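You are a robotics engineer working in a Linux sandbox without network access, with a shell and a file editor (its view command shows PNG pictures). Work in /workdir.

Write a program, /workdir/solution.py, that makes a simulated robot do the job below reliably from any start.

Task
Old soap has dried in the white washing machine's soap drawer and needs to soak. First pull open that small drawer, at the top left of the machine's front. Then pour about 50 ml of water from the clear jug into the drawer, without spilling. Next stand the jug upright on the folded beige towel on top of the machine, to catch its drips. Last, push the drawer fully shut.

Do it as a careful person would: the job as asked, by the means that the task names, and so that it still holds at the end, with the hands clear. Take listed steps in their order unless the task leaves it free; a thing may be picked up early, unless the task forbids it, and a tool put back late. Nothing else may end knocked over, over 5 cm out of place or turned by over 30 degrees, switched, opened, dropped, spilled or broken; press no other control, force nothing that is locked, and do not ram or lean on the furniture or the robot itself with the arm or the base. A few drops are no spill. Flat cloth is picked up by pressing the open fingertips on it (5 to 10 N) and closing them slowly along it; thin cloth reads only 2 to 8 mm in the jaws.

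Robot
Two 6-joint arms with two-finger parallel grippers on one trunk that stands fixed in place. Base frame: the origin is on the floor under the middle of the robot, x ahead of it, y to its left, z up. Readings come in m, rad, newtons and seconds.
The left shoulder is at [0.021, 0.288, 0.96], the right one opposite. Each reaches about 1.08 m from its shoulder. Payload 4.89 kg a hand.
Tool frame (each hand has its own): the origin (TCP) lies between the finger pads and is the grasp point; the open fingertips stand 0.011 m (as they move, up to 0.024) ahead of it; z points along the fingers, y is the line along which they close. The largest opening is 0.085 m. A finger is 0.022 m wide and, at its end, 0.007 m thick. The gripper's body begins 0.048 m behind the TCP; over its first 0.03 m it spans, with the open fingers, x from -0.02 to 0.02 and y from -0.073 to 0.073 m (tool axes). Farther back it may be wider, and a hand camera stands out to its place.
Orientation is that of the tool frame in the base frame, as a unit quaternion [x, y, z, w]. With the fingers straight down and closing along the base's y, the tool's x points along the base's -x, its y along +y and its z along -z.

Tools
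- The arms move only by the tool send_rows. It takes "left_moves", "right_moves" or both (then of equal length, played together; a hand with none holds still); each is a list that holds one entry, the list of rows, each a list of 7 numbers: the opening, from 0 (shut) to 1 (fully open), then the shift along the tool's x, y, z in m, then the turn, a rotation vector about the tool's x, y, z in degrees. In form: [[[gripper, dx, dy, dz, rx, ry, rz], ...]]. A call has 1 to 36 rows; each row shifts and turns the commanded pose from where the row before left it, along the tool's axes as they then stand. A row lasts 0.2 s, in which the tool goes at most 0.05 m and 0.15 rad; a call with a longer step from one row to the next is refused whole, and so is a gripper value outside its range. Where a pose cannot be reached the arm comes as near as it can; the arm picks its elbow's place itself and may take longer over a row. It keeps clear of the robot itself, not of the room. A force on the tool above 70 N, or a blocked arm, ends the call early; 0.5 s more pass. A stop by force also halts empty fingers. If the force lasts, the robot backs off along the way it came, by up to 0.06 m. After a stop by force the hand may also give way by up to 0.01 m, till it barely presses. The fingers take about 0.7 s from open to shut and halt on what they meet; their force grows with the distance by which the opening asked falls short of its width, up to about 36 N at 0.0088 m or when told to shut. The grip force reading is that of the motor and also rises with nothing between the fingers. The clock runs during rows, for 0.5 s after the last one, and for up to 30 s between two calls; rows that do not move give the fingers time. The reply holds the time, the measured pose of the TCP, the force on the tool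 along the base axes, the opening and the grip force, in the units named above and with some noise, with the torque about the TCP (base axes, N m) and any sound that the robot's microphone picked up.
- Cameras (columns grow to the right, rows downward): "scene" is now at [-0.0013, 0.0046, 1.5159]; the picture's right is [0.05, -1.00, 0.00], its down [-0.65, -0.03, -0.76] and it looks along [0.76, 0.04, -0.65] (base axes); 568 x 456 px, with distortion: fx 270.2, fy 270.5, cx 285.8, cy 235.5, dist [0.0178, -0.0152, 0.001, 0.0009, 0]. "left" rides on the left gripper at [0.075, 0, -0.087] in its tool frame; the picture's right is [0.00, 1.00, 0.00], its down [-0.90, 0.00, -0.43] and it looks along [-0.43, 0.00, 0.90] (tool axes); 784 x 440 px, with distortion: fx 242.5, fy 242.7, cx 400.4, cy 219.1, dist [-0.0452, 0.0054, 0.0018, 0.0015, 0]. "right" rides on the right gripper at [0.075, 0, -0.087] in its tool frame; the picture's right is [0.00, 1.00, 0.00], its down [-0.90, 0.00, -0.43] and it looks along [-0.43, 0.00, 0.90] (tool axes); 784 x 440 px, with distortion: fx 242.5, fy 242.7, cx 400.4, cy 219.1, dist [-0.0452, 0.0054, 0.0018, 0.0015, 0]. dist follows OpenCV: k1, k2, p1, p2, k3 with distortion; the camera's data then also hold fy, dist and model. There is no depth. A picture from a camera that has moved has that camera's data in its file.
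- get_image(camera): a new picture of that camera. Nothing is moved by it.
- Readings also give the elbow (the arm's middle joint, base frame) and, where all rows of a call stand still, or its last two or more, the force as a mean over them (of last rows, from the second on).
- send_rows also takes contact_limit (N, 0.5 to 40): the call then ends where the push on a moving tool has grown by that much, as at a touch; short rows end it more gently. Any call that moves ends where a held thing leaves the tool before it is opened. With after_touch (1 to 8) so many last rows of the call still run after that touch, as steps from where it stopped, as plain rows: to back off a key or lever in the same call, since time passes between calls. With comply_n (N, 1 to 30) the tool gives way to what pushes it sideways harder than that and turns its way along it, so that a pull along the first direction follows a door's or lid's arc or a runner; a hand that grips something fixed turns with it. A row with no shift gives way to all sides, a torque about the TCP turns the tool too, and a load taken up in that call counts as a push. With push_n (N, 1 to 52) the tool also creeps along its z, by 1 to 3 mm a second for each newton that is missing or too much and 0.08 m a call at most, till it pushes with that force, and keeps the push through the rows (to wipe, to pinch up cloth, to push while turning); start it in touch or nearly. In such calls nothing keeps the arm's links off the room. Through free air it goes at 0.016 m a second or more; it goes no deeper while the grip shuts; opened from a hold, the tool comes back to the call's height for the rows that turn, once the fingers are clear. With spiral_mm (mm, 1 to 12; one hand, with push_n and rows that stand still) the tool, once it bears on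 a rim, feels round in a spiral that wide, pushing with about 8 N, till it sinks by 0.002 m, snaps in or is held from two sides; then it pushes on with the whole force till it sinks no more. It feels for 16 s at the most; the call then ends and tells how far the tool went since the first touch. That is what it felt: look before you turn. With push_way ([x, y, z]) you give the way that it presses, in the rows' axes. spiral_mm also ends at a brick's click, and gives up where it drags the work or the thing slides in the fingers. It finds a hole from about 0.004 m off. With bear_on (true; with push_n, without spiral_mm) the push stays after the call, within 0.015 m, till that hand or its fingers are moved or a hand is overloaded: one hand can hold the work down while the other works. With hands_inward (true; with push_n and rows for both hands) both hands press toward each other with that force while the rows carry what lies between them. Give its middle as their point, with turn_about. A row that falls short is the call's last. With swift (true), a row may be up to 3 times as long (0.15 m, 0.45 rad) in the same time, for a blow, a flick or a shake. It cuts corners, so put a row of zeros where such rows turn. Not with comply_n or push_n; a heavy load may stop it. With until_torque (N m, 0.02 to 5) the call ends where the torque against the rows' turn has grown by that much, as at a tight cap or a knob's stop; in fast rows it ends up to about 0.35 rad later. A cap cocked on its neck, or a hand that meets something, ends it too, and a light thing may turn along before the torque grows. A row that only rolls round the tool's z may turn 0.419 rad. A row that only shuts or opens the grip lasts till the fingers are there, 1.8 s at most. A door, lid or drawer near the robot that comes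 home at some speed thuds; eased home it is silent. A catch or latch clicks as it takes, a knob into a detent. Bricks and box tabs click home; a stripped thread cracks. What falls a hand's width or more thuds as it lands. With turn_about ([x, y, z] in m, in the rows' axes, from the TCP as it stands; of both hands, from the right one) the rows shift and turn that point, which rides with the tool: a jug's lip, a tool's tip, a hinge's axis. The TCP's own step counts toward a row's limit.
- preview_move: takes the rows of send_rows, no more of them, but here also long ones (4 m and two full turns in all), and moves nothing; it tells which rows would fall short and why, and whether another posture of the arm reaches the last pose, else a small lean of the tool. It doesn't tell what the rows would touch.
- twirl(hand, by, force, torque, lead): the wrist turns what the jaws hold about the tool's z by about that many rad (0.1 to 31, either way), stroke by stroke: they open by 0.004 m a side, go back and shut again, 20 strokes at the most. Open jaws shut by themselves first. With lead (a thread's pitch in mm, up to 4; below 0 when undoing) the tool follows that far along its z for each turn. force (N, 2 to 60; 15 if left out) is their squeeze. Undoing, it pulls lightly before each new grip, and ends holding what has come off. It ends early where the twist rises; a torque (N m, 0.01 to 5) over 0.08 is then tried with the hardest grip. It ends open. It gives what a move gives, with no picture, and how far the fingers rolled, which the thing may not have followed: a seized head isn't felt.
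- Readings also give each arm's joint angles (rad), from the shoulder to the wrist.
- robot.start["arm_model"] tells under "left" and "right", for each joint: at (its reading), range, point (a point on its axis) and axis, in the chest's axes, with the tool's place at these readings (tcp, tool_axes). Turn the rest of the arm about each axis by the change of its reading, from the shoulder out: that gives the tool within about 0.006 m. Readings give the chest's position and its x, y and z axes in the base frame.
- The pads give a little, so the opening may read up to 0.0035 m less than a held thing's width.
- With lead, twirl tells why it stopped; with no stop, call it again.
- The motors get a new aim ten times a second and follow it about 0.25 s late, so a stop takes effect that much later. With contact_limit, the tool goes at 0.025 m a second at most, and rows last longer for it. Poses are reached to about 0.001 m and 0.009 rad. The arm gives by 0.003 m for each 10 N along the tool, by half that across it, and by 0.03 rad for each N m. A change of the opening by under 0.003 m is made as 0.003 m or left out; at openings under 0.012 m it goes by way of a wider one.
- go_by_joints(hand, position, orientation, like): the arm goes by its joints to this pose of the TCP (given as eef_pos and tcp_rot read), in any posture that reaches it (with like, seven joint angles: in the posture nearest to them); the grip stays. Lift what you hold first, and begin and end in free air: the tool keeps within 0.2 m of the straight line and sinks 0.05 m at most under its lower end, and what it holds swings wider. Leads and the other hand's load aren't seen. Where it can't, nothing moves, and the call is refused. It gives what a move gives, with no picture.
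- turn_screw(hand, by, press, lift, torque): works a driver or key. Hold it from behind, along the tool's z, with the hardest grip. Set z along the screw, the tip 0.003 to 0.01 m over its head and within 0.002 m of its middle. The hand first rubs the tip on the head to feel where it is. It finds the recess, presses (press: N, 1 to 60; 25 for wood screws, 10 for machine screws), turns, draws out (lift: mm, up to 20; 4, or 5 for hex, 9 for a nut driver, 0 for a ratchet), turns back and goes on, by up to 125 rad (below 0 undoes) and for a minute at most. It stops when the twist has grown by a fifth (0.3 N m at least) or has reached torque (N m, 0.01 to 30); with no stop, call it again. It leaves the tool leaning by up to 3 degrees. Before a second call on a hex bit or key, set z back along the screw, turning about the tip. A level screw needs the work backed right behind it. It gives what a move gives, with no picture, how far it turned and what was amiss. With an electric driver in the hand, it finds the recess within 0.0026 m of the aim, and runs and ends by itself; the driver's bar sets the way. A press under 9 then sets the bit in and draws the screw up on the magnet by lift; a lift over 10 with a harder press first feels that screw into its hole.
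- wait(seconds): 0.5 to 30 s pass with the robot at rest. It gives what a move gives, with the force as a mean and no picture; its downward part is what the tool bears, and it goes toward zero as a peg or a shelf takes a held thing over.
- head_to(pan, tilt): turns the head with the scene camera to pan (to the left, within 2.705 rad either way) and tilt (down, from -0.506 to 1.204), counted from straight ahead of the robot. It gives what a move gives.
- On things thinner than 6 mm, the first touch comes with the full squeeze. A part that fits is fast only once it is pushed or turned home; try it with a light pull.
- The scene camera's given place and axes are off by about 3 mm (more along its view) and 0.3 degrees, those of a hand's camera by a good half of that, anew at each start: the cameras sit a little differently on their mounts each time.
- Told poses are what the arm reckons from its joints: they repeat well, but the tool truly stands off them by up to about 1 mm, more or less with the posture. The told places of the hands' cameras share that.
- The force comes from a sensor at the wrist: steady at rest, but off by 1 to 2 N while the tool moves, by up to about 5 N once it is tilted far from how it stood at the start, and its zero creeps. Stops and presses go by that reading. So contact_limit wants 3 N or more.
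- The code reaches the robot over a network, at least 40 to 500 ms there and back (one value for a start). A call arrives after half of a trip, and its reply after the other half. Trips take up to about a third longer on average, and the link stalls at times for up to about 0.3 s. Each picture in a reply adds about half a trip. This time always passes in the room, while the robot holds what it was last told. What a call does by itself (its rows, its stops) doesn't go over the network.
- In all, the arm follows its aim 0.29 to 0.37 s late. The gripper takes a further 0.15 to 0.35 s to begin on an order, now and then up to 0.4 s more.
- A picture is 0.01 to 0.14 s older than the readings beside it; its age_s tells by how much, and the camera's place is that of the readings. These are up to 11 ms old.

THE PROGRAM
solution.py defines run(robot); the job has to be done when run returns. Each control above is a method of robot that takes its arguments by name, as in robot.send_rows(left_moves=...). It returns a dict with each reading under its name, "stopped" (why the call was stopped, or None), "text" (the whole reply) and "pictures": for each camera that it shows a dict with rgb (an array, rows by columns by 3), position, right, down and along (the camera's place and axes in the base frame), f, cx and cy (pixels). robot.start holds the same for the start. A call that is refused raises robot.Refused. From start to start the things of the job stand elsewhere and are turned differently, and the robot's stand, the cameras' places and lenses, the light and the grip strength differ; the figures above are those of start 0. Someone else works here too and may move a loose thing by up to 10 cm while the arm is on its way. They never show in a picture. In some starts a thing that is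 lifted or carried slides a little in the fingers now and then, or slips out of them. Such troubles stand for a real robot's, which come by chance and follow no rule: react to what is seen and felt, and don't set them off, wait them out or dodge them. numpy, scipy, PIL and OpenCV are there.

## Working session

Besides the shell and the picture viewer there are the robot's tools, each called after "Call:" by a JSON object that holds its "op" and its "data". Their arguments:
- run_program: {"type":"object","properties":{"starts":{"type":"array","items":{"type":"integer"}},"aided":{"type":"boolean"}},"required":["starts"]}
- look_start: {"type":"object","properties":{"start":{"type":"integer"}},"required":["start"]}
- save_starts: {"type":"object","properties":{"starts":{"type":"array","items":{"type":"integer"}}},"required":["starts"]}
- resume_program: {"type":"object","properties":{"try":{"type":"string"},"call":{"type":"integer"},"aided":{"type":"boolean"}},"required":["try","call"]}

Start 0 reads:
time: 0.0
left_eef_pos: [0.4433, 0.1665, 1.2231]
left_tcp_rot: [0.0, 1.0, 0.0, -0.001]
left_contact_force: [0.0, 0.0, 0.0]
left_moment: [0.0, 0.0, 0.0]
left_width: 0.0852
left_grasp_force: 0.2
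left_joint angles: [0.288, -0.101, 0.0, 1.459, 1.356, 1.571, 0.288]
left_elbow: [0.017, 0.4261, 1.383]
right_eef_pos: [0.5131, -0.2261, 1.2256]
right_tcp_rot: [0.0, 1.0, 0.0, 0.0]
right_contact_force: [0.0, 0.0, 0.0]
right_moment: [0.0, 0.0, 0.0]
right_width: 0.0852
right_grasp_force: 0.1
right_joint angles: [0.129, -0.021, 0.0, 1.379, 1.358, 1.571, 0.129]
right_elbow: [0.0501, -0.4141, 1.385]
chest position: [0.0, 0.0001, 0.96]
chest axes: [[1.0, 0.0, 0.0], [0.0, 1.0, 0.0], [0.0, 0.0, 1.0]]
head pan, tilt: [0.054, 0.703]
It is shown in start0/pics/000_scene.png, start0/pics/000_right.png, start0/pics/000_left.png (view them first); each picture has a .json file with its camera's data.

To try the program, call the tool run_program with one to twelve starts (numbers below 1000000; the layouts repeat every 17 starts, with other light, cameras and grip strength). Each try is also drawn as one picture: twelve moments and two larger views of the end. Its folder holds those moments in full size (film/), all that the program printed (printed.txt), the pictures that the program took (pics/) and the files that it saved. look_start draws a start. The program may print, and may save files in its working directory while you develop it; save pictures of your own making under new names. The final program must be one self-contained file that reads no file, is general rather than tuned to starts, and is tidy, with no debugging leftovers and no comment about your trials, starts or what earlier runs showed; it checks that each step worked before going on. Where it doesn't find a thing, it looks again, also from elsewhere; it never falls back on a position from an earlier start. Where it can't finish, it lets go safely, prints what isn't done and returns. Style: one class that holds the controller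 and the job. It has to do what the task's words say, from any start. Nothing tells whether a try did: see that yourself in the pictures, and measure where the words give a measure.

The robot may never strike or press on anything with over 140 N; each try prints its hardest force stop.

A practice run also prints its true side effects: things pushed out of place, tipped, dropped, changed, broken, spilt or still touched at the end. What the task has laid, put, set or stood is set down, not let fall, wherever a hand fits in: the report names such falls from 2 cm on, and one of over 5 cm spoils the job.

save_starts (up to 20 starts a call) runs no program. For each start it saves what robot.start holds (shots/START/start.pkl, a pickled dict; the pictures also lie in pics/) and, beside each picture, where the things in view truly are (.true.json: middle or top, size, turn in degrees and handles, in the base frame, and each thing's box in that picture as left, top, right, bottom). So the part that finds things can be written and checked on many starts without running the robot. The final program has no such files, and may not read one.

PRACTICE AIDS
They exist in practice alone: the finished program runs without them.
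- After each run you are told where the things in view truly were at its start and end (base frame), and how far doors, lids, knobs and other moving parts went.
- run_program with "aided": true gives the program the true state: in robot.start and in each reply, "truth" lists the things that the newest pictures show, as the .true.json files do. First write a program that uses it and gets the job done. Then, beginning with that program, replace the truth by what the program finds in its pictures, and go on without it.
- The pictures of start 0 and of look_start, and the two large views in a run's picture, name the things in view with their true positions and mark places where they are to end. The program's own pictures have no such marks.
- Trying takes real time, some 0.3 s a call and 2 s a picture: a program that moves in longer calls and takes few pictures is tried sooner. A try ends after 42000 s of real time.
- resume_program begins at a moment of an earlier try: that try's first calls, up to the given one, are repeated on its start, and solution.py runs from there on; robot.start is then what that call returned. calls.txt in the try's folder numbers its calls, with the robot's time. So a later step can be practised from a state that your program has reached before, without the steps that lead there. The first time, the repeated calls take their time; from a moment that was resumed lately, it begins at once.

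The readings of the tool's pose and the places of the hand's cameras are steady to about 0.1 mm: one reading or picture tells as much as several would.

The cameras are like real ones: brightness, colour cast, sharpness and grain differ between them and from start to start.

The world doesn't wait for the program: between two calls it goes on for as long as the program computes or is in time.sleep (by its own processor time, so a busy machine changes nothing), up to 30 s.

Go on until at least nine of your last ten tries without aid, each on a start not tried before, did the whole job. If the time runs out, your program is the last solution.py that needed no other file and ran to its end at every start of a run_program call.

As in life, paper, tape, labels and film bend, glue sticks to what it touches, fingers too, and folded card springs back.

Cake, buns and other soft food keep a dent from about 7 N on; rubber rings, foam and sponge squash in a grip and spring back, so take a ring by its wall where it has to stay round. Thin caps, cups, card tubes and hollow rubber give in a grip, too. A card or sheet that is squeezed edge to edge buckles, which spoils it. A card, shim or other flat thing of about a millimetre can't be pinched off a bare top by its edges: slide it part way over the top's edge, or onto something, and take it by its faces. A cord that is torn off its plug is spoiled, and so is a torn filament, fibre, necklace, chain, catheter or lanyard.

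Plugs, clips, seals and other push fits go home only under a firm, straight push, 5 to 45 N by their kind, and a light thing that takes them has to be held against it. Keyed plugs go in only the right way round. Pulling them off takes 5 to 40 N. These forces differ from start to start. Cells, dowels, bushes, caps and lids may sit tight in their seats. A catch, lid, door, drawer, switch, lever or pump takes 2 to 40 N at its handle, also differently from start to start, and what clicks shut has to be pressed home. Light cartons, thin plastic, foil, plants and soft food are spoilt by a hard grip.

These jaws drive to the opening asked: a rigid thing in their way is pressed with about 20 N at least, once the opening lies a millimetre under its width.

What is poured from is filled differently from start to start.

```bash
cd /workdir; ls -laR . | head -50; cat start0/pics/*.json; nproc; free -g; python3 -c "import cv2, scipy, numpy; print(cv2.__version__, scipy.__version__, numpy.__version__)"; pip list 2>/dev/null
```

```text
.:
total 16
drwxr-xr-x  4 agent agent 4096 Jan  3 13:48 .
drwxr-xr-x 22 root  root  4096 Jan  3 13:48 ..
drwxr-xr-x  2 agent agent 4096 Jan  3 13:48 pics
drwxr-xr-x  3 agent agent 4096 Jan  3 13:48 start0

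./pics:
total 8
drwxr-xr-x 2 agent agent 4096 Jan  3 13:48 .
drwxr-xr-x 4 agent agent 4096 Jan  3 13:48 ..

./start0:
total 12
drwxr-xr-x 3 agent agent 4096 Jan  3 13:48 .
drwxr-xr-x 4 agent agent 4096 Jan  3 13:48 ..
drwxr-xr-x 2 agent agent 4096 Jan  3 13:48 pics

./start0/pics:
total 1328
drwxr-xr-x 2 agent agent   4096 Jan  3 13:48 .
drwxr-xr-x 3 agent agent   4096 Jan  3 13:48 ..
-rw-r--r-- 1 agent agent    273 Jan  1  1970 000_left.json
-rw-r--r-- 1 agent agent 430852 Jan  1  1970 000_left.png
-rw-r--r-- 1 agent agent    270 Jan  1  1970 000_right.json
-rw-r--r-- 1 agent agent 512062 Jan  1  1970 000_right.png
-rw-r--r-- 1 agent agent    275 Jan  1  1970 000_scene.json
-rw-r--r-- 1 agent agent 387152 Jan  1  1970 000_scene.png
{"position": [0.3692, 0.1675, 1.3104], "right": [0.0001, 1.0, 0.0006], "down": [0.9038, -0.0003, 0.4281], "along": [0.4281, 0.0005, -0.9038], "f": 242.5, "cx": 400.4, "cy": 219.1, "fy": 242.7, "dist": [-0.0452, 0.0054, 0.0018, 0.0015, 0], "model": "radial", "age_s": 0.085}{"position": [0.4377, -0.2267, 1.314], "right": [0.0005, 1.0, 0.0002], "down": [0.9026, -0.0005, 0.4304], "along": [0.4304, 0.0, -0.9026], "f": 242.5, "cx": 400.4, "cy": 219.1, "fy": 242.7, "dist": [-0.0452, 0.0054, 0.0018, 0.0015, 0], "model": "radial", "age_s": 0.094}{"position": [-0.0013, 0.0046, 1.5159], "right": [0.0535, -0.9986, 0.0], "down": [-0.6461, -0.0346, -0.7625], "along": [0.7614, 0.0408, -0.647], "f": 270.2, "cx": 285.8, "cy": 235.5, "fy": 270.5, "dist": [0.0178, -0.0152, 0.001, 0.0009, 0], "model": "radial", "age_s": 0.089}2
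               total        used        free      shared  buff/cache   available
Mem:               3           0           3           0           0           3
Swap:              0           0           0
4.12.0 1.16.1 2.3.5
```

View /workdir/start0/pics/000_scene.png

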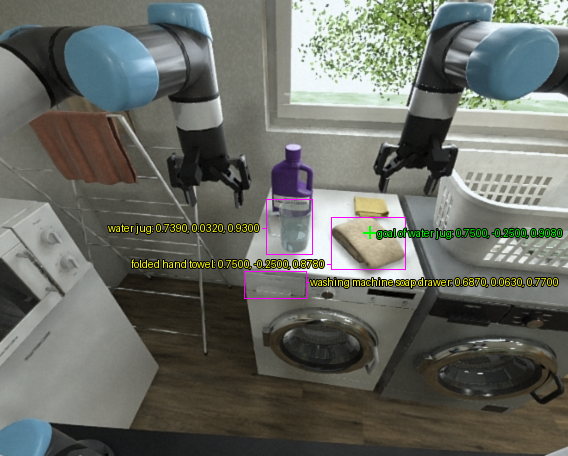

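View /workdir/start0/pics/000_right.png

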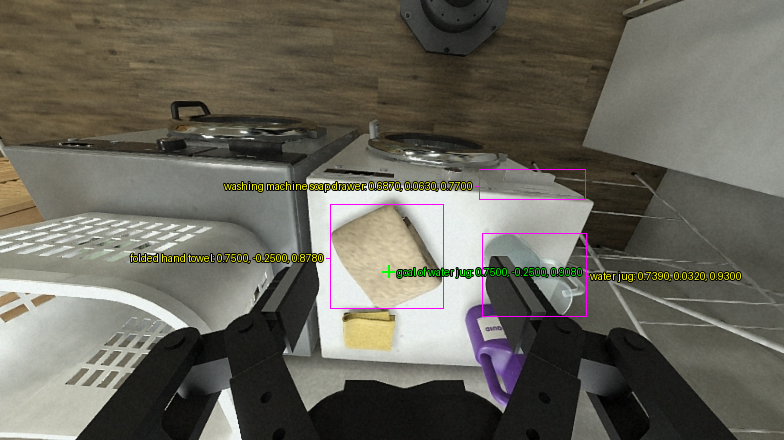

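View /workdir/start0/pics/000_left.png

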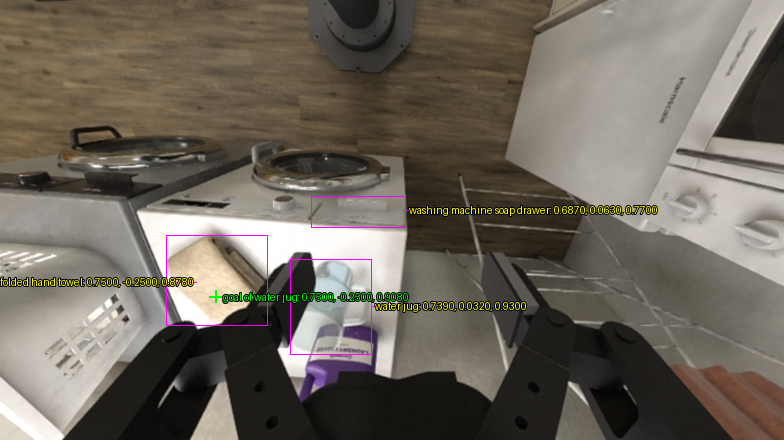

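Call:
{"op": "save_starts", "data": {"starts": [0,1,2,3,4,5,6,7,8,9,10,11,12,13,14,15,16]}}

```text
shots/0: start.pkl, pics/000_scene.true.json, pics/000_right.true.json, pics/000_left.true.json
shots/1: start.pkl, pics/000_scene.true.json, pics/000_right.true.json, pics/000_left.true.json
shots/2: start.pkl, pics/000_scene.true.json, pics/000_right.true.json, pics/000_left.true.json
shots/3: start.pkl, pics/000_scene.true.json, pics/000_right.true.json, pics/000_left.true.json
shots/4: start.pkl, pics/000_scene.true.json, pics/000_right.true.json, pics/000_left.true.json
shots/5: start.pkl, pics/000_scene.true.json, pics/000_right.true.json, pics/000_left.true.json
shots/6: start.pkl, pics/000_scene.true.json, pics/000_right.true.json, pics/000_left.true.json
shots/7: start.pkl, pics/000_scene.true.json, pics/000_right.true.json, pics/000_left.true.json
shots/8: start.pkl, pics/000_scene.true.json, pics/000_right.true.json, pics/000_left.true.json
shots/9: start.pkl, pics/000_scene.true.json, pics/000_right.true.json, pics/000_left.true.json
shots/10: start.pkl, pics/000_scene.true.json, pics/000_right.true.json, pics/000_left.true.json
shots/11: start.pkl, pics/000_scene.true.json, pics/000_right.true.json, pics/000_left.true.json
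shots/12: start.pkl, pics/000_scene.true.json, pics/000_right.true.json, pics/000_left.true.json
shots/13: start.pkl, pics/000_scene.true.json, pics/000_right.true.json, pics/000_left.true.json
shots/14: start.pkl, pics/000_scene.true.json, pics/000_right.true.json, pics/000_left.true.json
shots/15: start.pkl, pics/000_scene.true.json, pics/000_right.true.json, pics/000_left.true.json
shots/16: start.pkl, pics/000_scene.true.json, pics/000_right.true.json, pics/000_left.true.json
```

```bash
cd /workdir; ls shots/0 shots/0/pics; cat shots/0/pics/*.true.json; python3 -c "
import pickle
d=pickle.load(open('shots/0/start.pkl','rb'))
for k,v in d.items():
    if k=='pictures':
        for c,p in v.items(): print(c,{a:(b if a!='rgb' else b.shape) for a,b in p.items()})
    else: print(k,repr(v))
"
```

```text
shots/0:
pics
start.pkl

shots/0/pics:
000_left.json
000_left.png
000_left.true.json
000_right.json
000_right.png
000_right.true.json
000_scene.json
000_scene.png
000_scene.true.json
{"time_s": 0.0, "things": [{"name": "washing machine soap drawer", "centre": [0.687, 0.063, 0.77], "handles": [[0.583, 0.076, 0.751]], "moves": "slides", "axis": [-1.0, 0.08, 0.0], "now": 0.0, "shut_open": [0.0, 0.2], "box": [311, 196, 405, 227]}, {"name": "water jug", "centre": [0.739, 0.032, 0.93], "size": [0.155, 0.107, 0.16], "yaw": -85.0, "tilt": 0, "foot_top_z": [0.85, 1.01], "box": [290, 259, 371, 354]}, {"name": "folded hand towel", "centre": [0.75, -0.25, 0.878], "size": [0.238, 0.176, 0.055], "yaw": -150.0, "tilt": 0, "foot_top_z": [0.85, 0.905], "box": [166, 235, 267, 325]}]}{"time_s": 0.0, "things": [{"name": "washing machine soap drawer", "centre": [0.687, 0.063, 0.77], "handles": [[0.583, 0.076, 0.751]], "moves": "slides", "axis": [-1.0, 0.08, 0.0], "now": 0.0, "shut_open": [0.0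, 0.2], "box": [479, 169, 585, 199]}, {"name": "water jug", "centre": [0.739, 0.032, 0.93], "size": [0.155, 0.107, 0.16], "yaw": -85.0, "tilt": 0, "foot_top_z": [0.85, 1.01], "box": [482, 233, 586, 316]}, {"name": "folded hand towel", "centre": [0.75, -0.25, 0.878], "size": [0.238, 0.176, 0.055], "yaw": -150.0, "tilt": 0, "foot_top_z": [0.85, 0.905], "box": [330, 204, 443, 308]}]}{"time_s": 0.0, "things": [{"name": "washing machine soap drawer", "centre": [0.687, 0.063, 0.77], "handles": [[0.583, 0.076, 0.751]], "moves": "slides", "axis": [-1.0, 0.08, 0.0], "now": 0.0, "shut_open": [0.0, 0.2], "box": [244, 271, 306, 298]}, {"name": "water jug", "centre": [0.739, 0.032, 0.93], "size": [0.155, 0.107, 0.16], "yaw": -85.0, "tilt": 0, "foot_top_z": [0.85, 1.01], "box": [266, 199, 312, 254]}, {"name": "folded hand towel", "centre": [0.75, -0.25, 0.878], "size": [0.238, 0.176, 0.055], "yaw": -150.0, "tilt": 0, "foot_top_z": [0.85, 0.905], "box": [331, 217, 405, 269]}]}stopped None
text 'time: 0.0\nleft_eef_pos: [0.4433, 0.1665, 1.2231]\nleft_tcp_rot: [0.0, 1.0, 0.0, -0.001]\nleft_contact_force: [0.0, 0.0, 0.0]\nleft_moment: [0.0, 0.0, 0.0]\nleft_width: 0.0852\nleft_grasp_force: 0.2\nleft_joint angles: [0.288, -0.101, 0.0, 1.459, 1.356, 1.571, 0.288]\nleft_elbow: [0.017, 0.4261, 1.383]\nright_eef_pos: [0.5131, -0.2261, 1.2256]\nright_tcp_rot: [0.0, 1.0, 0.0, 0.0]\nright_contact_force: [0.0, 0.0, 0.0]\nright_moment: [0.0, 0.0, 0.0]\nright_width: 0.0852\nright_grasp_force: 0.1\nright_joint angles: [0.129, -0.021, 0.0, 1.379, 1.358, 1.571, 0.129]\nright_elbow: [0.0501, -0.4141, 1.385]\nchest position: [0.0, 0.0001, 0.96]\nchest axes: [[1.0, 0.0, 0.0], [0.0, 1.0, 0.0], [0.0, 0.0, 1.0]]\nhead pan, tilt: [0.054, 0.703]'
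time 0.0
left_eef_pos [0.4433, 0.1665, 1.2231]
left_tcp_rot [0.0, 1.0, 0.0, -0.001]
left_contact_force [0.0, 0.0, 0.0]
left_moment [0.0, 0.0, 0.0]
left_width 0.0852
left_grasp_force 0.2
left_joint angles [0.288, -0.101, 0.0, 1.459, 1.356, 1.571, 0.288]
left_elbow [0.017, 0.4261, 1.383]
right_eef_pos [0.5131, -0.2261, 1.2256]
right_tcp_rot [0.0, 1.0, 0.0, 0.0]
right_contact_force [0.0, 0.0, 0.0]
right_moment [0.0, 0.0, 0.0]
right_width 0.0852
right_grasp_force 0.1
right_joint angles [0.129, -0.021, 0.0, 1.379, 1.358, 1.571, 0.129]
right_elbow [0.0501, -0.4141, 1.385]
chest position [0.0, 0.0001, 0.96]
chest axes [[1.0, 0.0, 0.0], [0.0, 1.0, 0.0], [0.0, 0.0, 1.0]]
head pan, tilt [0.054, 0.703]
scene {'position': array([-1.3000e-03,  4.6000e-03,  1.5159e+00]), 'right': array([ 0.0535, -0.9986,  0.    ]), 'down': array([-0.6461, -0.0346, -0.7625]), 'along': array([ 0.7614,  0.0408, -0.647 ]), 'f': 270.2, 'cx': 285.8, 'cy': 235.5, 'fy': 270.5, 'dist': array([ 0.0178, -0.0152,  0.001 ,  0.0009,  0.    ]), 'model': 'radial', 'age_s': 0.089, 'rgb': (456, 568, 3)}
right {'position': array([ 0.4377, -0.2267,  1.314 ]), 'right': array([5.e-04, 1.e+00, 2.e-04]), 'down': array([ 9.026e-01, -5.000e-04,  4.304e-01]), 'along': array([ 0.4304,  0.    , -0.9026]), 'f': 242.5, 'cx': 400.4, 'cy': 219.1, 'fy': 242.7, 'dist': array([-0.0452,  0.0054,  0.0018,  0.0015,  0.    ]), 'model': 'radial', 'age_s': 0.094, 'rgb': (440, 784, 3)}
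left {'position': array([0.3692, 0.1675, 1.3104]), 'right': array([1.e-04, 1.e+00, 6.e-04]), 'down': array([ 9.038e-01, -3.000e-04,  4.281e-01]), 'along': array([ 4.281e-01,  5.000e-04, -9.038e-01]), 'f': 242.5, 'cx': 400.4, 'cy': 219.1, 'fy': 242.7, 'dist': array([-0.0452,  0.0054,  0.0018,  0.0015,  0.    ]), 'model': 'radial', 'age_s': 0.085, 'rgb': (440, 784, 3)}
arm_model {'left': {'at': [0.28868, -0.10123, 0.0, 1.45979, 1.35612, 1.5708, 0.28833], 'range': [[-2.96706, 2.96706], [-1.65806, 1.95477], [0.0, 0.0], [0.03491, 2.86234], [-1.15192, 4.76475], [-2.96706, 2.96706], [-3.05433, 3.05433]], 'point': [[0.06, 0.42, 0.0], [0.0207, 0.2877, 0.0], [0.0207, 0.2877, 0.0], [0.0168, 0.4255, 0.4228], [0.3842, 0.3164, 0.5054], [0.348, 0.1947, 0.5054], [0.4436, 0.1663, 0.4052]], 'axis': [[0.0, 0.0, -1.0], [0.2847, 0.9586, 0.0], [0.0, 0.0, 0.0], [0.2847, 0.9586, 0.0], [-0.2847, -0.9586, 0.0], [0.9586, -0.2847, -0.0024], [0.0023, -0.0007, 1.0]], 'slides': [False, False, False, False, False, False, False], 'tcp': [0.4433, 0.1664, 0.2631], 'tool_axes': [[-1.0, 0.0003, 0.0023], [0.0003, 1.0, 0.0007], [-0.0023, 0.0007, -1.0]]}, 'right': {'at': [0.12898, -0.02059, 0.0, 1.37864, 1.35804, 1.57062, 0.12915], 'range': [[-2.96706, 2.96706], [-1.65806, 1.95477], [0.0, 0.0], [0.03491, 2.86234], [-1.15192, 4.76475], [-2.96706, 2.96706], [-3.05433, 3.05433]], 'point': [[0.06, -0.42, 0.0], [0.0423, -0.2831, 0.0], [0.0423, -0.2831, 0.0], [0.0504, -0.4142, 0.4249], [0.4304, -0.3649, 0.5077], [0.4141, -0.239, 0.5077], [0.5132, -0.2261, 0.4077]], 'axis': [[0.0, 0.0, 1.0], [-0.1286, 0.9917, 0.0], [0.0, 0.0, 0.0], [-0.1286, 0.9917, 0.0], [0.1286, -0.9917, 0.0], [-0.9917, -0.1286, 0.0], [0.0, 0.0002, -1.0]], 'slides': [False, False, False, False, False, False, False], 'tcp': [0.5132, -0.2261, 0.2656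], 'tool_axes': [[-1.0, 0.0003, 0.0], [0.0003, 1.0, 0.0002], [0.0, 0.0002, -1.0]]}}
```

```bash
cd /workdir; python3 -c "
import pickle,json,numpy as np,cv2
ims=[]
for s in range(17):
    d=pickle.load(open(f'shots/{s}/start.pkl','rb'))
    T={}
    for c in ['scene','left','right']:
        for t in json.load(open(f'shots/{s}/pics/000_{c}.true.json'))['things']: T[t['name']]=t
    print(s,d['left_eef_pos'],d['right_eef_pos'],d['head pan, tilt'],d['chest position'],d['pictures']['scene']['position'],d['pictures']['scene']['f'],d['pictures']['left']['f'],d['pictures']['left']['rgb'].shape,d['pictures']['scene']['rgb'].shape)
    for t in T.values(): print('    ',{k:v for k,v in t.items() if k not in('box','moves','tilt')})
    ims.append(d['pictures']['scene']['rgb'])
for k in range(3):
    sub=ims[k*6:k*6+6]
    while len(sub)<6: sub.append(np.zeros_like(ims[0]))
    sub=[cv2.resize(x,(568,456)) for x in sub]
    cv2.imwrite(f'pics/m{k}.png',np.vstack([np.hstack(sub[:3]),np.hstack(sub[3:])])[...,::-1])
"
```

```text
0 [0.4433, 0.1665, 1.2231] [0.5131, -0.2261, 1.2256] [0.054, 0.703] [0.0, 0.0001, 0.96] [-1.3000e-03  4.6000e-03  1.5159e+00] 270.2 242.5 (440, 784, 3) (456, 568, 3)
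     {'name': 'washing machine soap drawer', 'centre': [0.687, 0.063, 0.77], 'handles': [[0.583, 0.076, 0.751]], 'axis': [-1.0, 0.08, 0.0], 'now': 0.0, 'shut_open': [0.0, 0.2]}
     {'name': 'water jug', 'centre': [0.739, 0.032, 0.93], 'size': [0.155, 0.107, 0.16], 'yaw': -85.0, 'foot_top_z': [0.85, 1.01]}
     {'name': 'folded hand towel', 'centre': [0.75, -0.25, 0.878], 'size': [0.238, 0.176, 0.055], 'yaw': -150.0, 'foot_top_z': [0.85, 0.905]}
1 [0.4965, 0.2613, 1.2103] [0.4632, -0.101, 1.2033] [-0.113, 0.799] [0.0, -0.0001, 0.9599] [-0.0059 -0.0091  1.5078] 252.2 242.5 (440, 784, 3) (456, 568, 3)
     {'name': 'washing machine soap drawer', 'centre': [0.685, 0.151, 0.77], 'handles': [[0.58, 0.143, 0.751]], 'axis': [-0.99, -0.12, 0.0], 'now': 0.0, 'shut_open': [0.0, 0.2]}
     {'name': 'water jug', 'centre': [0.794, 0.14, 0.93], 'size': [0.155, 0.107, 0.16], 'yaw': -81.0, 'foot_top_z': [0.85, 1.01]}
     {'name': 'folded hand towel', 'centre': [0.786, -0.084, 0.878], 'size': [0.238, 0.176, 0.055], 'yaw': 22.0, 'foot_top_z': [0.85, 0.905]}
2 [0.4522, 0.1407, 1.2245] [0.5917, -0.3738, 1.1837] [-0.188, 0.621] [0.0, -0.0, 0.96] [ 1.000e-04 -1.650e-02  1.523e+00] 246.7 242.5 (440, 784, 3) (456, 568, 3)
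     {'name': 'washing machine soap drawer', 'centre': [0.746, -0.005, 0.77], 'handles': [[0.642, 0.012, 0.751]], 'axis': [-0.99, 0.12, 0.0], 'now': 0.0, 'shut_open': [0.0, 0.2]}
     {'name': 'water jug', 'centre': [0.767, -0.142, 0.93], 'size': [0.155, 0.107, 0.16], 'yaw': -51.0, 'foot_top_z': [0.85, 1.01]}
     {'name': 'folded hand towel', 'centre': [0.793, -0.41, 0.878], 'size': [0.238, 0.176, 0.055], 'yaw': -7.0, 'foot_top_z': [0.85, 0.905]}
     {'name': 'washing machine power button', 'centre': [0.623, -0.328, 0.76], 'handles': [[0.621, -0.328, 0.76]], 'axis': [0.99, -0.12, 0.0], 'now': -0.0, 'shut_open': [0.0, 0.002]}
     {'name': 'washing machine start button', 'centre': [0.611, -0.433, 0.76], 'handles': [[0.609, -0.433, 0.76]], 'axis': [0.99, -0.12, 0.0], 'now': -0.0, 'shut_open': [0.0, 0.002]}
3 [0.5327, 0.295, 1.1558] [0.5331, -0.1721, 1.1663] [0.01, 0.675] [-0.0002, -0.0001, 0.96] [-1.0000e-04  9.0000e-04  1.5183e+00] 304.4 242.5 (440, 784, 3) (456, 568, 3)
     {'name': 'washing machine soap drawer', 'centre': [0.712, 0.093, 0.77], 'handles': [[0.606, 0.097, 0.751]], 'axis': [-1.0, 0.0, 0.0], 'now': 0.0, 'shut_open': [0.0, 0.2]}
     {'name': 'water jug', 'centre': [0.766, 0.132, 0.93], 'size': [0.155, 0.107, 0.16], 'yaw': -111.0, 'foot_top_z': [0.85, 1.01]}
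     {'name': 'folded hand towel', 'centre': [0.78, -0.229, 0.878], 'size': [0.238, 0.176, 0.055], 'yaw': -153.0, 'foot_top_z': [0.85, 0.905]}
     {'name': 'microwave power dial', 'centre': [0.491, 0.673, 1.045], 'handles': [[0.491, 0.673, 1.045]], 'axis': [0.0, 1.0, 0.0], 'pivot': [0.491, 0.687, 1.045], 'now': 180.0, 'shut_open': [0.0, 180.0]}
     {'name': 'washing machine program dial', 'centre': [0.62, -0.088, 0.776], 'handles': [[0.618, -0.088, 0.776]], 'axis': [1.0, 0.0, 0.0], 'pivot': [0.631, -0.088, 0.776], 'now': -0.0, 'shut_open': [0.0, 315.0]}
     {'name': 'washing machine power button', 'centre': [0.629, -0.243, 0.76], 'handles': [[0.627, -0.243, 0.76]], 'axis': [1.0, 0.0, 0.0], 'now': -0.0, 'shut_open': [0.0, 0.002]}
     {'name': 'microwave timer dial', 'centre': [0.491, 0.673, 0.948], 'handles': [[0.491, 0.673, 0.948]], 'axis': [0.0, 1.0, 0.0], 'pivot': [0.491, 0.687, 0.948], 'now': -0.0, 'shut_open': [0.0, 300.0]}
     {'name': 'aired towel', 'centre': [0.736, 0.693, 1.188], 'corners': [[0.727, 0.827, 1.283], [0.727, 0.568, 1.276], [0.74, 0.555, 1.111], [0.744, 0.826, 1.28]], 'top_z': 1.296, 'own_corners': [[0.738, 0.559, 1.076], [0.746, 0.821, 1.079], [0.736, 0.816, 1.081], [0.732, 0.565, 1.084]], 'lies_open': 0.07}
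4 [0.5252, 0.1954, 1.1338] [0.568, -0.2839, 1.1266] [-0.054, 0.813] [-0.0, 0.0, 0.9601] [-0.0061 -0.0043  1.5069] 245.3 242.5 (440, 784, 3) (456, 568, 3)
     {'name': 'washing machine soap drawer', 'centre': [0.724, 0.02, 0.77], 'handles': [[0.62, 0.033, 0.751]], 'axis': [-1.0, 0.08, 0.0], 'now': 0.0, 'shut_open': [0.0, 0.2]}
     {'name': 'water jug', 'centre': [0.759, 0.019, 0.93], 'size': [0.155, 0.107, 0.16], 'yaw': 17.0, 'foot_top_z': [0.85, 1.01]}
     {'name': 'folded hand towel', 'centre': [0.752, -0.302, 0.878], 'size': [0.238, 0.176, 0.055], 'yaw': 29.0, 'foot_top_z': [0.85, 0.905]}
     {'name': 'washing machine power button', 'centre': [0.615, -0.308, 0.76], 'handles': [[0.613, -0.308, 0.76]], 'axis': [1.0, -0.08, 0.0], 'now': -0.0, 'shut_open': [0.0, 0.002]}
     {'name': 'washing machine program dial', 'centre': [0.619, -0.153, 0.776], 'handles': [[0.617, -0.152, 0.776]], 'axis': [1.0, -0.08, 0.0], 'pivot': [0.629, -0.153, 0.776], 'now': -0.0, 'shut_open': [0.0, 315.0]}
     {'name': 'washing machine start button', 'centre': [0.606, -0.412, 0.76], 'handles': [[0.605, -0.412, 0.76]], 'axis': [1.0, -0.08, 0.0], 'now': -0.0, 'shut_open': [0.0, 0.002]}
     {'name': 'microwave power dial', 'centre': [0.552, 0.617, 1.045], 'handles': [[0.552, 0.617, 1.045]], 'axis': [0.08, 1.0, 0.0], 'pivot': [0.553, 0.63, 1.045], 'now': 180.0, 'shut_open': [0.0, 180.0]}
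5 [0.5663, 0.278, 1.1818] [0.5426, -0.1414, 1.1675] [0.031, 0.785] [0.0, -0.0001, 0.9599] [-0.0047  0.0026  1.509 ] 242.3 242.5 (440, 784, 3) (456, 568, 3)
     {'name': 'washing machine soap drawer', 'centre': [0.732, 0.176, 0.77], 'handles': [[0.627, 0.177, 0.751]], 'axis': [-1.0, -0.03, 0.0], 'now': 0.0, 'shut_open': [0.0, 0.2]}
     {'name': 'water jug', 'centre': [0.751, 0.084, 0.93], 'size': [0.155, 0.107, 0.16], 'yaw': 55.0, 'foot_top_z': [0.85, 1.01]}
     {'name': 'folded hand towel', 'centre': [0.803, -0.239, 0.878], 'size': [0.238, 0.176, 0.055], 'yaw': -178.0, 'foot_top_z': [0.85, 0.905]}
     {'name': 'washing machine power button', 'centre': [0.66, -0.162, 0.76], 'handles': [[0.658, -0.162, 0.76]], 'axis': [1.0, 0.03, 0.0], 'now': -0.0, 'shut_open': [0.0, 0.002]}
     {'name': 'washing machine program dial', 'centre': [0.647, -0.008, 0.776], 'handles': [[0.645, -0.008, 0.776]], 'axis': [1.0, 0.03, 0.0], 'pivot': [0.657, -0.007, 0.776], 'now': -0.0, 'shut_open': [0.0, 315.0]}
     {'name': 'washing machine start button', 'centre': [0.664, -0.267, 0.76], 'handles': [[0.662, -0.267, 0.76]], 'axis': [1.0, 0.03, 0.0], 'now': -0.0, 'shut_open': [0.0, 0.002]}
6 [0.5212, 0.3074, 1.1316] [0.5456, -0.129, 1.1591] [0.065, 0.611] [-0.0001, 0.0, 0.9599] [0.0018 0.0057 1.5237] 241.9 242.5 (440, 784, 3) (456, 568, 3)
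     {'name': 'washing machine soap drawer', 'centre': [0.714, 0.155, 0.77], 'handles': [[0.609, 0.159, 0.751]], 'axis': [-1.0, 0.0, 0.0], 'now': 0.0, 'shut_open': [0.0, 0.2]}
     {'name': 'water jug', 'centre': [0.842, 0.137, 0.93], 'size': [0.155, 0.107, 0.16], 'yaw': 9.0, 'foot_top_z': [0.85, 1.01]}
     {'name': 'folded hand towel', 'centre': [0.813, -0.141, 0.878], 'size': [0.238, 0.176, 0.055], 'yaw': 65.0, 'foot_top_z': [0.85, 0.905]}
     {'name': 'washing machine program dial', 'centre': [0.623, -0.026, 0.776], 'handles': [[0.62, -0.026, 0.776]], 'axis': [1.0, 0.0, 0.0], 'pivot': [0.633, -0.026, 0.776], 'now': -0.0, 'shut_open': [0.0, 315.0]}
     {'name': 'washing machine power button', 'centre': [0.631, -0.181, 0.76], 'handles': [[0.629, -0.181, 0.76]], 'axis': [1.0, 0.0, 0.0], 'now': -0.0, 'shut_open': [0.0, 0.002]}
     {'name': 'washing machine start button', 'centre': [0.631, -0.286, 0.76], 'handles': [[0.629, -0.286, 0.76]], 'axis': [1.0, 0.0, 0.0], 'now': -0.0, 'shut_open': [0.0, 0.002]}
     {'name': 'microwave power dial', 'centre': [0.494, 0.735, 1.045], 'handles': [[0.494, 0.735, 1.045]], 'axis': [0.0, 1.0, 0.0], 'pivot': [0.493, 0.749, 1.045], 'now': 180.0, 'shut_open': [0.0, 180.0]}
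7 [0.5003, 0.2526, 1.1895] [0.55, -0.1087, 1.1393] [-0.155, 0.696] [0.0, -0.0001, 0.9601] [-0.002  -0.0132  1.5164] 252.1 242.5 (440, 784, 3) (456, 568, 3)
     {'name': 'washing machine soap drawer', 'centre': [0.668, 0.16, 0.77], 'handles': [[0.563, 0.154, 0.751]], 'axis': [-0.99, -0.1, 0.0], 'now': 0.0, 'shut_open': [0.0, 0.2]}
     {'name': 'water jug', 'centre': [0.686, 0.114, 0.93], 'size': [0.155, 0.107, 0.16], 'yaw': 134.0, 'foot_top_z': [0.85, 1.01]}
     {'name': 'folded hand towel', 'centre': [0.758, -0.212, 0.878], 'size': [0.238, 0.176, 0.055], 'yaw': -73.0, 'foot_top_z': [0.85, 0.905]}
     {'name': 'washing machine program dial', 'centre': [0.596, -0.029, 0.776], 'handles': [[0.594, -0.029, 0.776]], 'axis': [0.99, 0.1, 0.0], 'pivot': [0.607, -0.028, 0.776], 'now': -0.0, 'shut_open': [0.0, 315.0]}
     {'name': 'washing machine power button', 'centre': [0.621, -0.182, 0.76], 'handles': [[0.619, -0.182, 0.76]], 'axis': [0.99, 0.1, 0.0], 'now': -0.0, 'shut_open': [0.0, 0.002]}
     {'name': 'washing machine start button', 'centre': [0.632, -0.286, 0.76], 'handles': [[0.63, -0.287, 0.76]], 'axis': [0.99, 0.1, 0.0], 'now': -0.0, 'shut_open': [0.0, 0.002]}
8 [0.5189, 0.2113, 1.1666] [0.5227, -0.2028, 1.1498] [0.028, 0.773] [-0.0001, -0.0, 0.9598] [-0.0041  0.0022  1.5101] 282.9 242.5 (440, 784, 3) (456, 568, 3)
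     {'name': 'washing machine soap drawer', 'centre': [0.771, 0.107, 0.77], 'handles': [[0.667, 0.122, 0.751]], 'axis': [-1.0, 0.1, 0.0], 'now': 0.0, 'shut_open': [0.0, 0.2]}
     {'name': 'water jug', 'centre': [0.804, 0.102, 0.93], 'size': [0.155, 0.107, 0.16], 'yaw': -41.0, 'foot_top_z': [0.85, 1.01]}
     {'name': 'folded hand towel', 'centre': [0.793, -0.217, 0.878], 'size': [0.238, 0.176, 0.055], 'yaw': 53.0, 'foot_top_z': [0.85, 0.905]}
     {'name': 'washing machine power button', 'centre': [0.656, -0.219, 0.76], 'handles': [[0.654, -0.219, 0.76]], 'axis': [1.0, -0.1, 0.0], 'now': -0.0, 'shut_open': [0.0, 0.002]}
     {'name': 'washing machine program dial', 'centre': [0.663, -0.064, 0.776], 'handles': [[0.661, -0.064, 0.776]], 'axis': [1.0, -0.1, 0.0], 'pivot': [0.673, -0.065, 0.776], 'now': -0.0, 'shut_open': [0.0, 315.0]}
     {'name': 'washing machine start button', 'centre': [0.646, -0.323, 0.76], 'handles': [[0.644, -0.323, 0.76]], 'axis': [1.0, -0.1, 0.0], 'now': -0.0, 'shut_open': [0.0, 0.002]}
9 [0.5552, 0.2464, 1.1734] [0.5424, -0.1415, 1.1602] [-0.166, 0.745] [0.0003, -0.0, 0.9599] [-0.004  -0.0136  1.5124] 287.6 242.5 (440, 784, 3) (456, 568, 3)
     {'name': 'washing machine soap drawer', 'centre': [0.746, 0.077, 0.77], 'handles': [[0.642, 0.09, 0.751]], 'axis': [-1.0, 0.08, 0.0], 'now': 0.0, 'shut_open': [0.0, 0.2]}
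     {'name': 'water jug', 'centre': [0.847, 0.068, 0.93], 'size': [0.155, 0.107, 0.16], 'yaw': 18.0, 'foot_top_z': [0.85, 1.01]}
     {'name': 'folded hand towel', 'centre': [0.829, -0.175, 0.878], 'size': [0.238, 0.176, 0.055], 'yaw': 150.0, 'foot_top_z': [0.85, 0.905]}
     {'name': 'washing machine program dial', 'centre': [0.641, -0.095, 0.776], 'handles': [[0.639, -0.095, 0.776]], 'axis': [1.0, -0.08, 0.0], 'pivot': [0.651, -0.096, 0.776], 'now': -0.0, 'shut_open': [0.0, 315.0]}
     {'name': 'washing machine power button', 'centre': [0.637, -0.251, 0.76], 'handles': [[0.635, -0.25, 0.76]], 'axis': [1.0, -0.08, 0.0], 'now': -0.0, 'shut_open': [0.0, 0.002]}
     {'name': 'microwave power dial', 'centre': [0.572, 0.674, 1.045], 'handles': [[0.572, 0.674, 1.045]], 'axis': [0.08, 1.0, 0.0], 'pivot': [0.573, 0.687, 1.045], 'now': 180.0, 'shut_open': [0.0, 180.0]}
10 [0.5153, 0.2219, 1.1495] [0.5228, -0.2006, 1.1262] [-0.042, 0.89] [0.0001, 0.0001, 0.9598] [-0.0101 -0.0032  1.5007] 250.7 242.5 (440, 784, 3) (456, 568, 3)
     {'name': 'washing machine soap drawer', 'centre': [0.723, 0.119, 0.77], 'handles': [[0.618, 0.119, 0.751]], 'axis': [-1.0, -0.04, 0.0], 'now': 0.0, 'shut_open': [0.0, 0.2]}
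     {'name': 'water jug', 'centre': [0.857, 0.03, 0.93], 'size': [0.155, 0.107, 0.16], 'yaw': 1.0, 'foot_top_z': [0.85, 1.01]}
     {'name': 'folded hand towel', 'centre': [0.778, -0.237, 0.878], 'size': [0.238, 0.176, 0.055], 'yaw': -114.0, 'foot_top_z': [0.85, 0.905]}
     {'name': 'washing machine power button', 'centre': [0.654, -0.22, 0.76], 'handles': [[0.653, -0.22, 0.76]], 'axis': [1.0, 0.04, 0.0], 'now': -0.0, 'shut_open': [0.0, 0.002]}
     {'name': 'washing machine program dial', 'centre': [0.64, -0.065, 0.776], 'handles': [[0.638, -0.065, 0.776]], 'axis': [1.0, 0.04, 0.0], 'pivot': [0.65, -0.065, 0.776], 'now': -0.0, 'shut_open': [0.0, 315.0]}
     {'name': 'washing machine start button', 'centre': [0.659, -0.325, 0.76], 'handles': [[0.657, -0.325, 0.76]], 'axis': [1.0, 0.04, 0.0], 'now': -0.0, 'shut_open': [0.0, 0.002]}
11 [0.5235, 0.2016, 1.1968] [0.4955, -0.2616, 1.181] [-0.15, 0.745] [-0.0001, -0.0001, 0.9599] [-0.0039 -0.0124  1.5123] 256.0 242.5 (440, 784, 3) (456, 568, 3)
     {'name': 'washing machine soap drawer', 'centre': [0.734, 0.032, 0.77], 'handles': [[0.63, 0.045, 0.751]], 'axis': [-1.0, 0.08, 0.0], 'now': 0.0, 'shut_open': [0.0, 0.2]}
     {'name': 'water jug', 'centre': [0.834, 0.076, 0.93], 'size': [0.155, 0.107, 0.16], 'yaw': 2.0, 'foot_top_z': [0.85, 1.01]}
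     {'name': 'folded hand towel', 'centre': [0.748, -0.3, 0.878], 'size': [0.238, 0.176, 0.055], 'yaw': 83.0, 'foot_top_z': [0.85, 0.905]}
     {'name': 'washing machine power button', 'centre': [0.624, -0.296, 0.76], 'handles': [[0.622, -0.296, 0.76]], 'axis': [1.0, -0.08, 0.0], 'now': -0.0, 'shut_open': [0.0, 0.002]}
     {'name': 'washing machine program dial', 'centre': [0.628, -0.141, 0.776], 'handles': [[0.626, -0.14, 0.776]], 'axis': [1.0, -0.08, 0.0], 'pivot': [0.639, -0.141, 0.776], 'now': -0.0, 'shut_open': [0.0, 315.0]}
12 [0.5068, 0.2415, 1.2245] [0.5358, -0.1655, 1.1318] [0.056, 0.688] [-0.0, 0.0001, 0.9599] [-7.0000e-04  4.8000e-03  1.5172e+00] 238.8 242.5 (440, 784, 3) (456, 568, 3)
     {'name': 'washing machine soap drawer', 'centre': [0.837, 0.133, 0.77], 'handles': [[0.732, 0.127, 0.751]], 'axis': [-0.99, -0.1, 0.0], 'now': 0.0, 'shut_open': [0.0, 0.2]}
     {'name': 'water jug', 'centre': [0.955, 0.102, 0.93], 'size': [0.155, 0.107, 0.16], 'yaw': 64.0, 'foot_top_z': [0.85, 1.01]}
     {'name': 'folded hand towel', 'centre': [0.907, -0.181, 0.878], 'size': [0.238, 0.176, 0.055], 'yaw': -7.0, 'foot_top_z': [0.85, 0.905]}
     {'name': 'washing machine program dial', 'centre': [0.764, -0.056, 0.776], 'handles': [[0.762, -0.056, 0.776]], 'axis': [0.99, 0.1, 0.0], 'pivot': [0.774, -0.055, 0.776], 'now': -0.0, 'shut_open': [0.0, 315.0]}
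13 [0.5054, 0.2408, 1.2015] [0.4616, -0.1087, 1.1857] [0.002, 0.651] [-0.0, -0.0001, 0.9598] [7.0000e-04 2.0000e-04 1.5203e+00] 289.2 242.5 (440, 784, 3) (456, 568, 3)
     {'name': 'washing machine soap drawer', 'centre': [0.715, 0.084, 0.77], 'handles': [[0.61, 0.09, 0.751]], 'axis': [-1.0, 0.01, 0.0], 'now': 0.0, 'shut_open': [0.0, 0.2]}
     {'name': 'water jug', 'centre': [0.737, 0.13, 0.93], 'size': [0.155, 0.107, 0.16], 'yaw': 15.0, 'foot_top_z': [0.85, 1.01]}
     {'name': 'folded hand towel', 'centre': [0.815, -0.165, 0.878], 'size': [0.238, 0.176, 0.055], 'yaw': -104.0, 'foot_top_z': [0.85, 0.905]}
     {'name': 'washing machine program dial', 'centre': [0.621, -0.096, 0.776], 'handles': [[0.619, -0.096, 0.776]], 'axis': [1.0, -0.01, 0.0], 'pivot': [0.632, -0.096, 0.776], 'now': -0.0, 'shut_open': [0.0, 315.0]}
14 [0.5326, 0.2869, 1.1992] [0.4527, -0.1405, 1.2075] [-0.052, 0.761] [-0.0002, -0.0001, 0.96] [-0.0038 -0.0042  1.511 ] 251.4 242.5 (440, 784, 3) (456, 568, 3)
     {'name': 'washing machine soap drawer', 'centre': [0.726, 0.156, 0.77], 'handles': [[0.62, 0.155, 0.751]], 'axis': [-1.0, -0.05, 0.0], 'now': 0.0, 'shut_open': [0.0, 0.2]}
     {'name': 'water jug', 'centre': [0.74, 0.142, 0.93], 'size': [0.155, 0.107, 0.16], 'yaw': -167.0, 'foot_top_z': [0.85, 1.01]}
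     {'name': 'folded hand towel', 'centre': [0.805, -0.083, 0.878], 'size': [0.238, 0.176, 0.055], 'yaw': -172.0, 'foot_top_z': [0.85, 0.905]}
15 [0.466, 0.3116, 1.1836] [0.3814, -0.0719, 1.2318] [0.072, 0.829] [-0.0, 0.0001, 0.9601] [-0.007   0.0057  1.5055] 239.9 242.5 (440, 784, 3) (456, 568, 3)
     {'name': 'washing machine soap drawer', 'centre': [0.673, 0.181, 0.77], 'handles': [[0.568, 0.18, 0.751]], 'axis': [-1.0, -0.05, 0.0], 'now': 0.0, 'shut_open': [0.0, 0.2]}
     {'name': 'water jug', 'centre': [0.775, 0.051, 0.93], 'size': [0.155, 0.107, 0.16], 'yaw': -146.0, 'foot_top_z': [0.85, 1.01]}
     {'name': 'folded hand towel', 'centre': [0.75, -0.169, 0.878], 'size': [0.238, 0.176, 0.055], 'yaw': -177.0, 'foot_top_z': [0.85, 0.905]}
16 [0.505, 0.3164, 1.208] [0.4586, -0.1199, 1.2066] [-0.014, 0.852] [0.0001, 0.0001, 0.9601] [-7.9000e-03 -1.1000e-03  1.5037e+00] 267.4 242.5 (440, 784, 3) (456, 568, 3)
     {'name': 'washing machine soap drawer', 'centre': [0.726, 0.157, 0.77], 'handles': [[0.621, 0.153, 0.751]], 'axis': [-1.0, -0.08, 0.0], 'now': 0.0, 'shut_open': [0.0, 0.2]}
     {'name': 'water jug', 'centre': [0.814, 0.149, 0.93], 'size': [0.155, 0.107, 0.16], 'yaw': 43.0, 'foot_top_z': [0.85, 1.01]}
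     {'name': 'folded hand towel', 'centre': [0.81, -0.144, 0.878], 'size': [0.238, 0.176, 0.055], 'yaw': 122.0, 'foot_top_z': [0.85, 0.905]}
     {'name': 'microwave power dial', 'centre': [0.46, 0.718, 1.045], 'handles': [[0.46, 0.718, 1.045]], 'axis': [-0.08, 1.0, 0.0], 'pivot': [0.459, 0.731, 1.045], 'now': 180.0, 'shut_open': [0.0, 180.0]}
```

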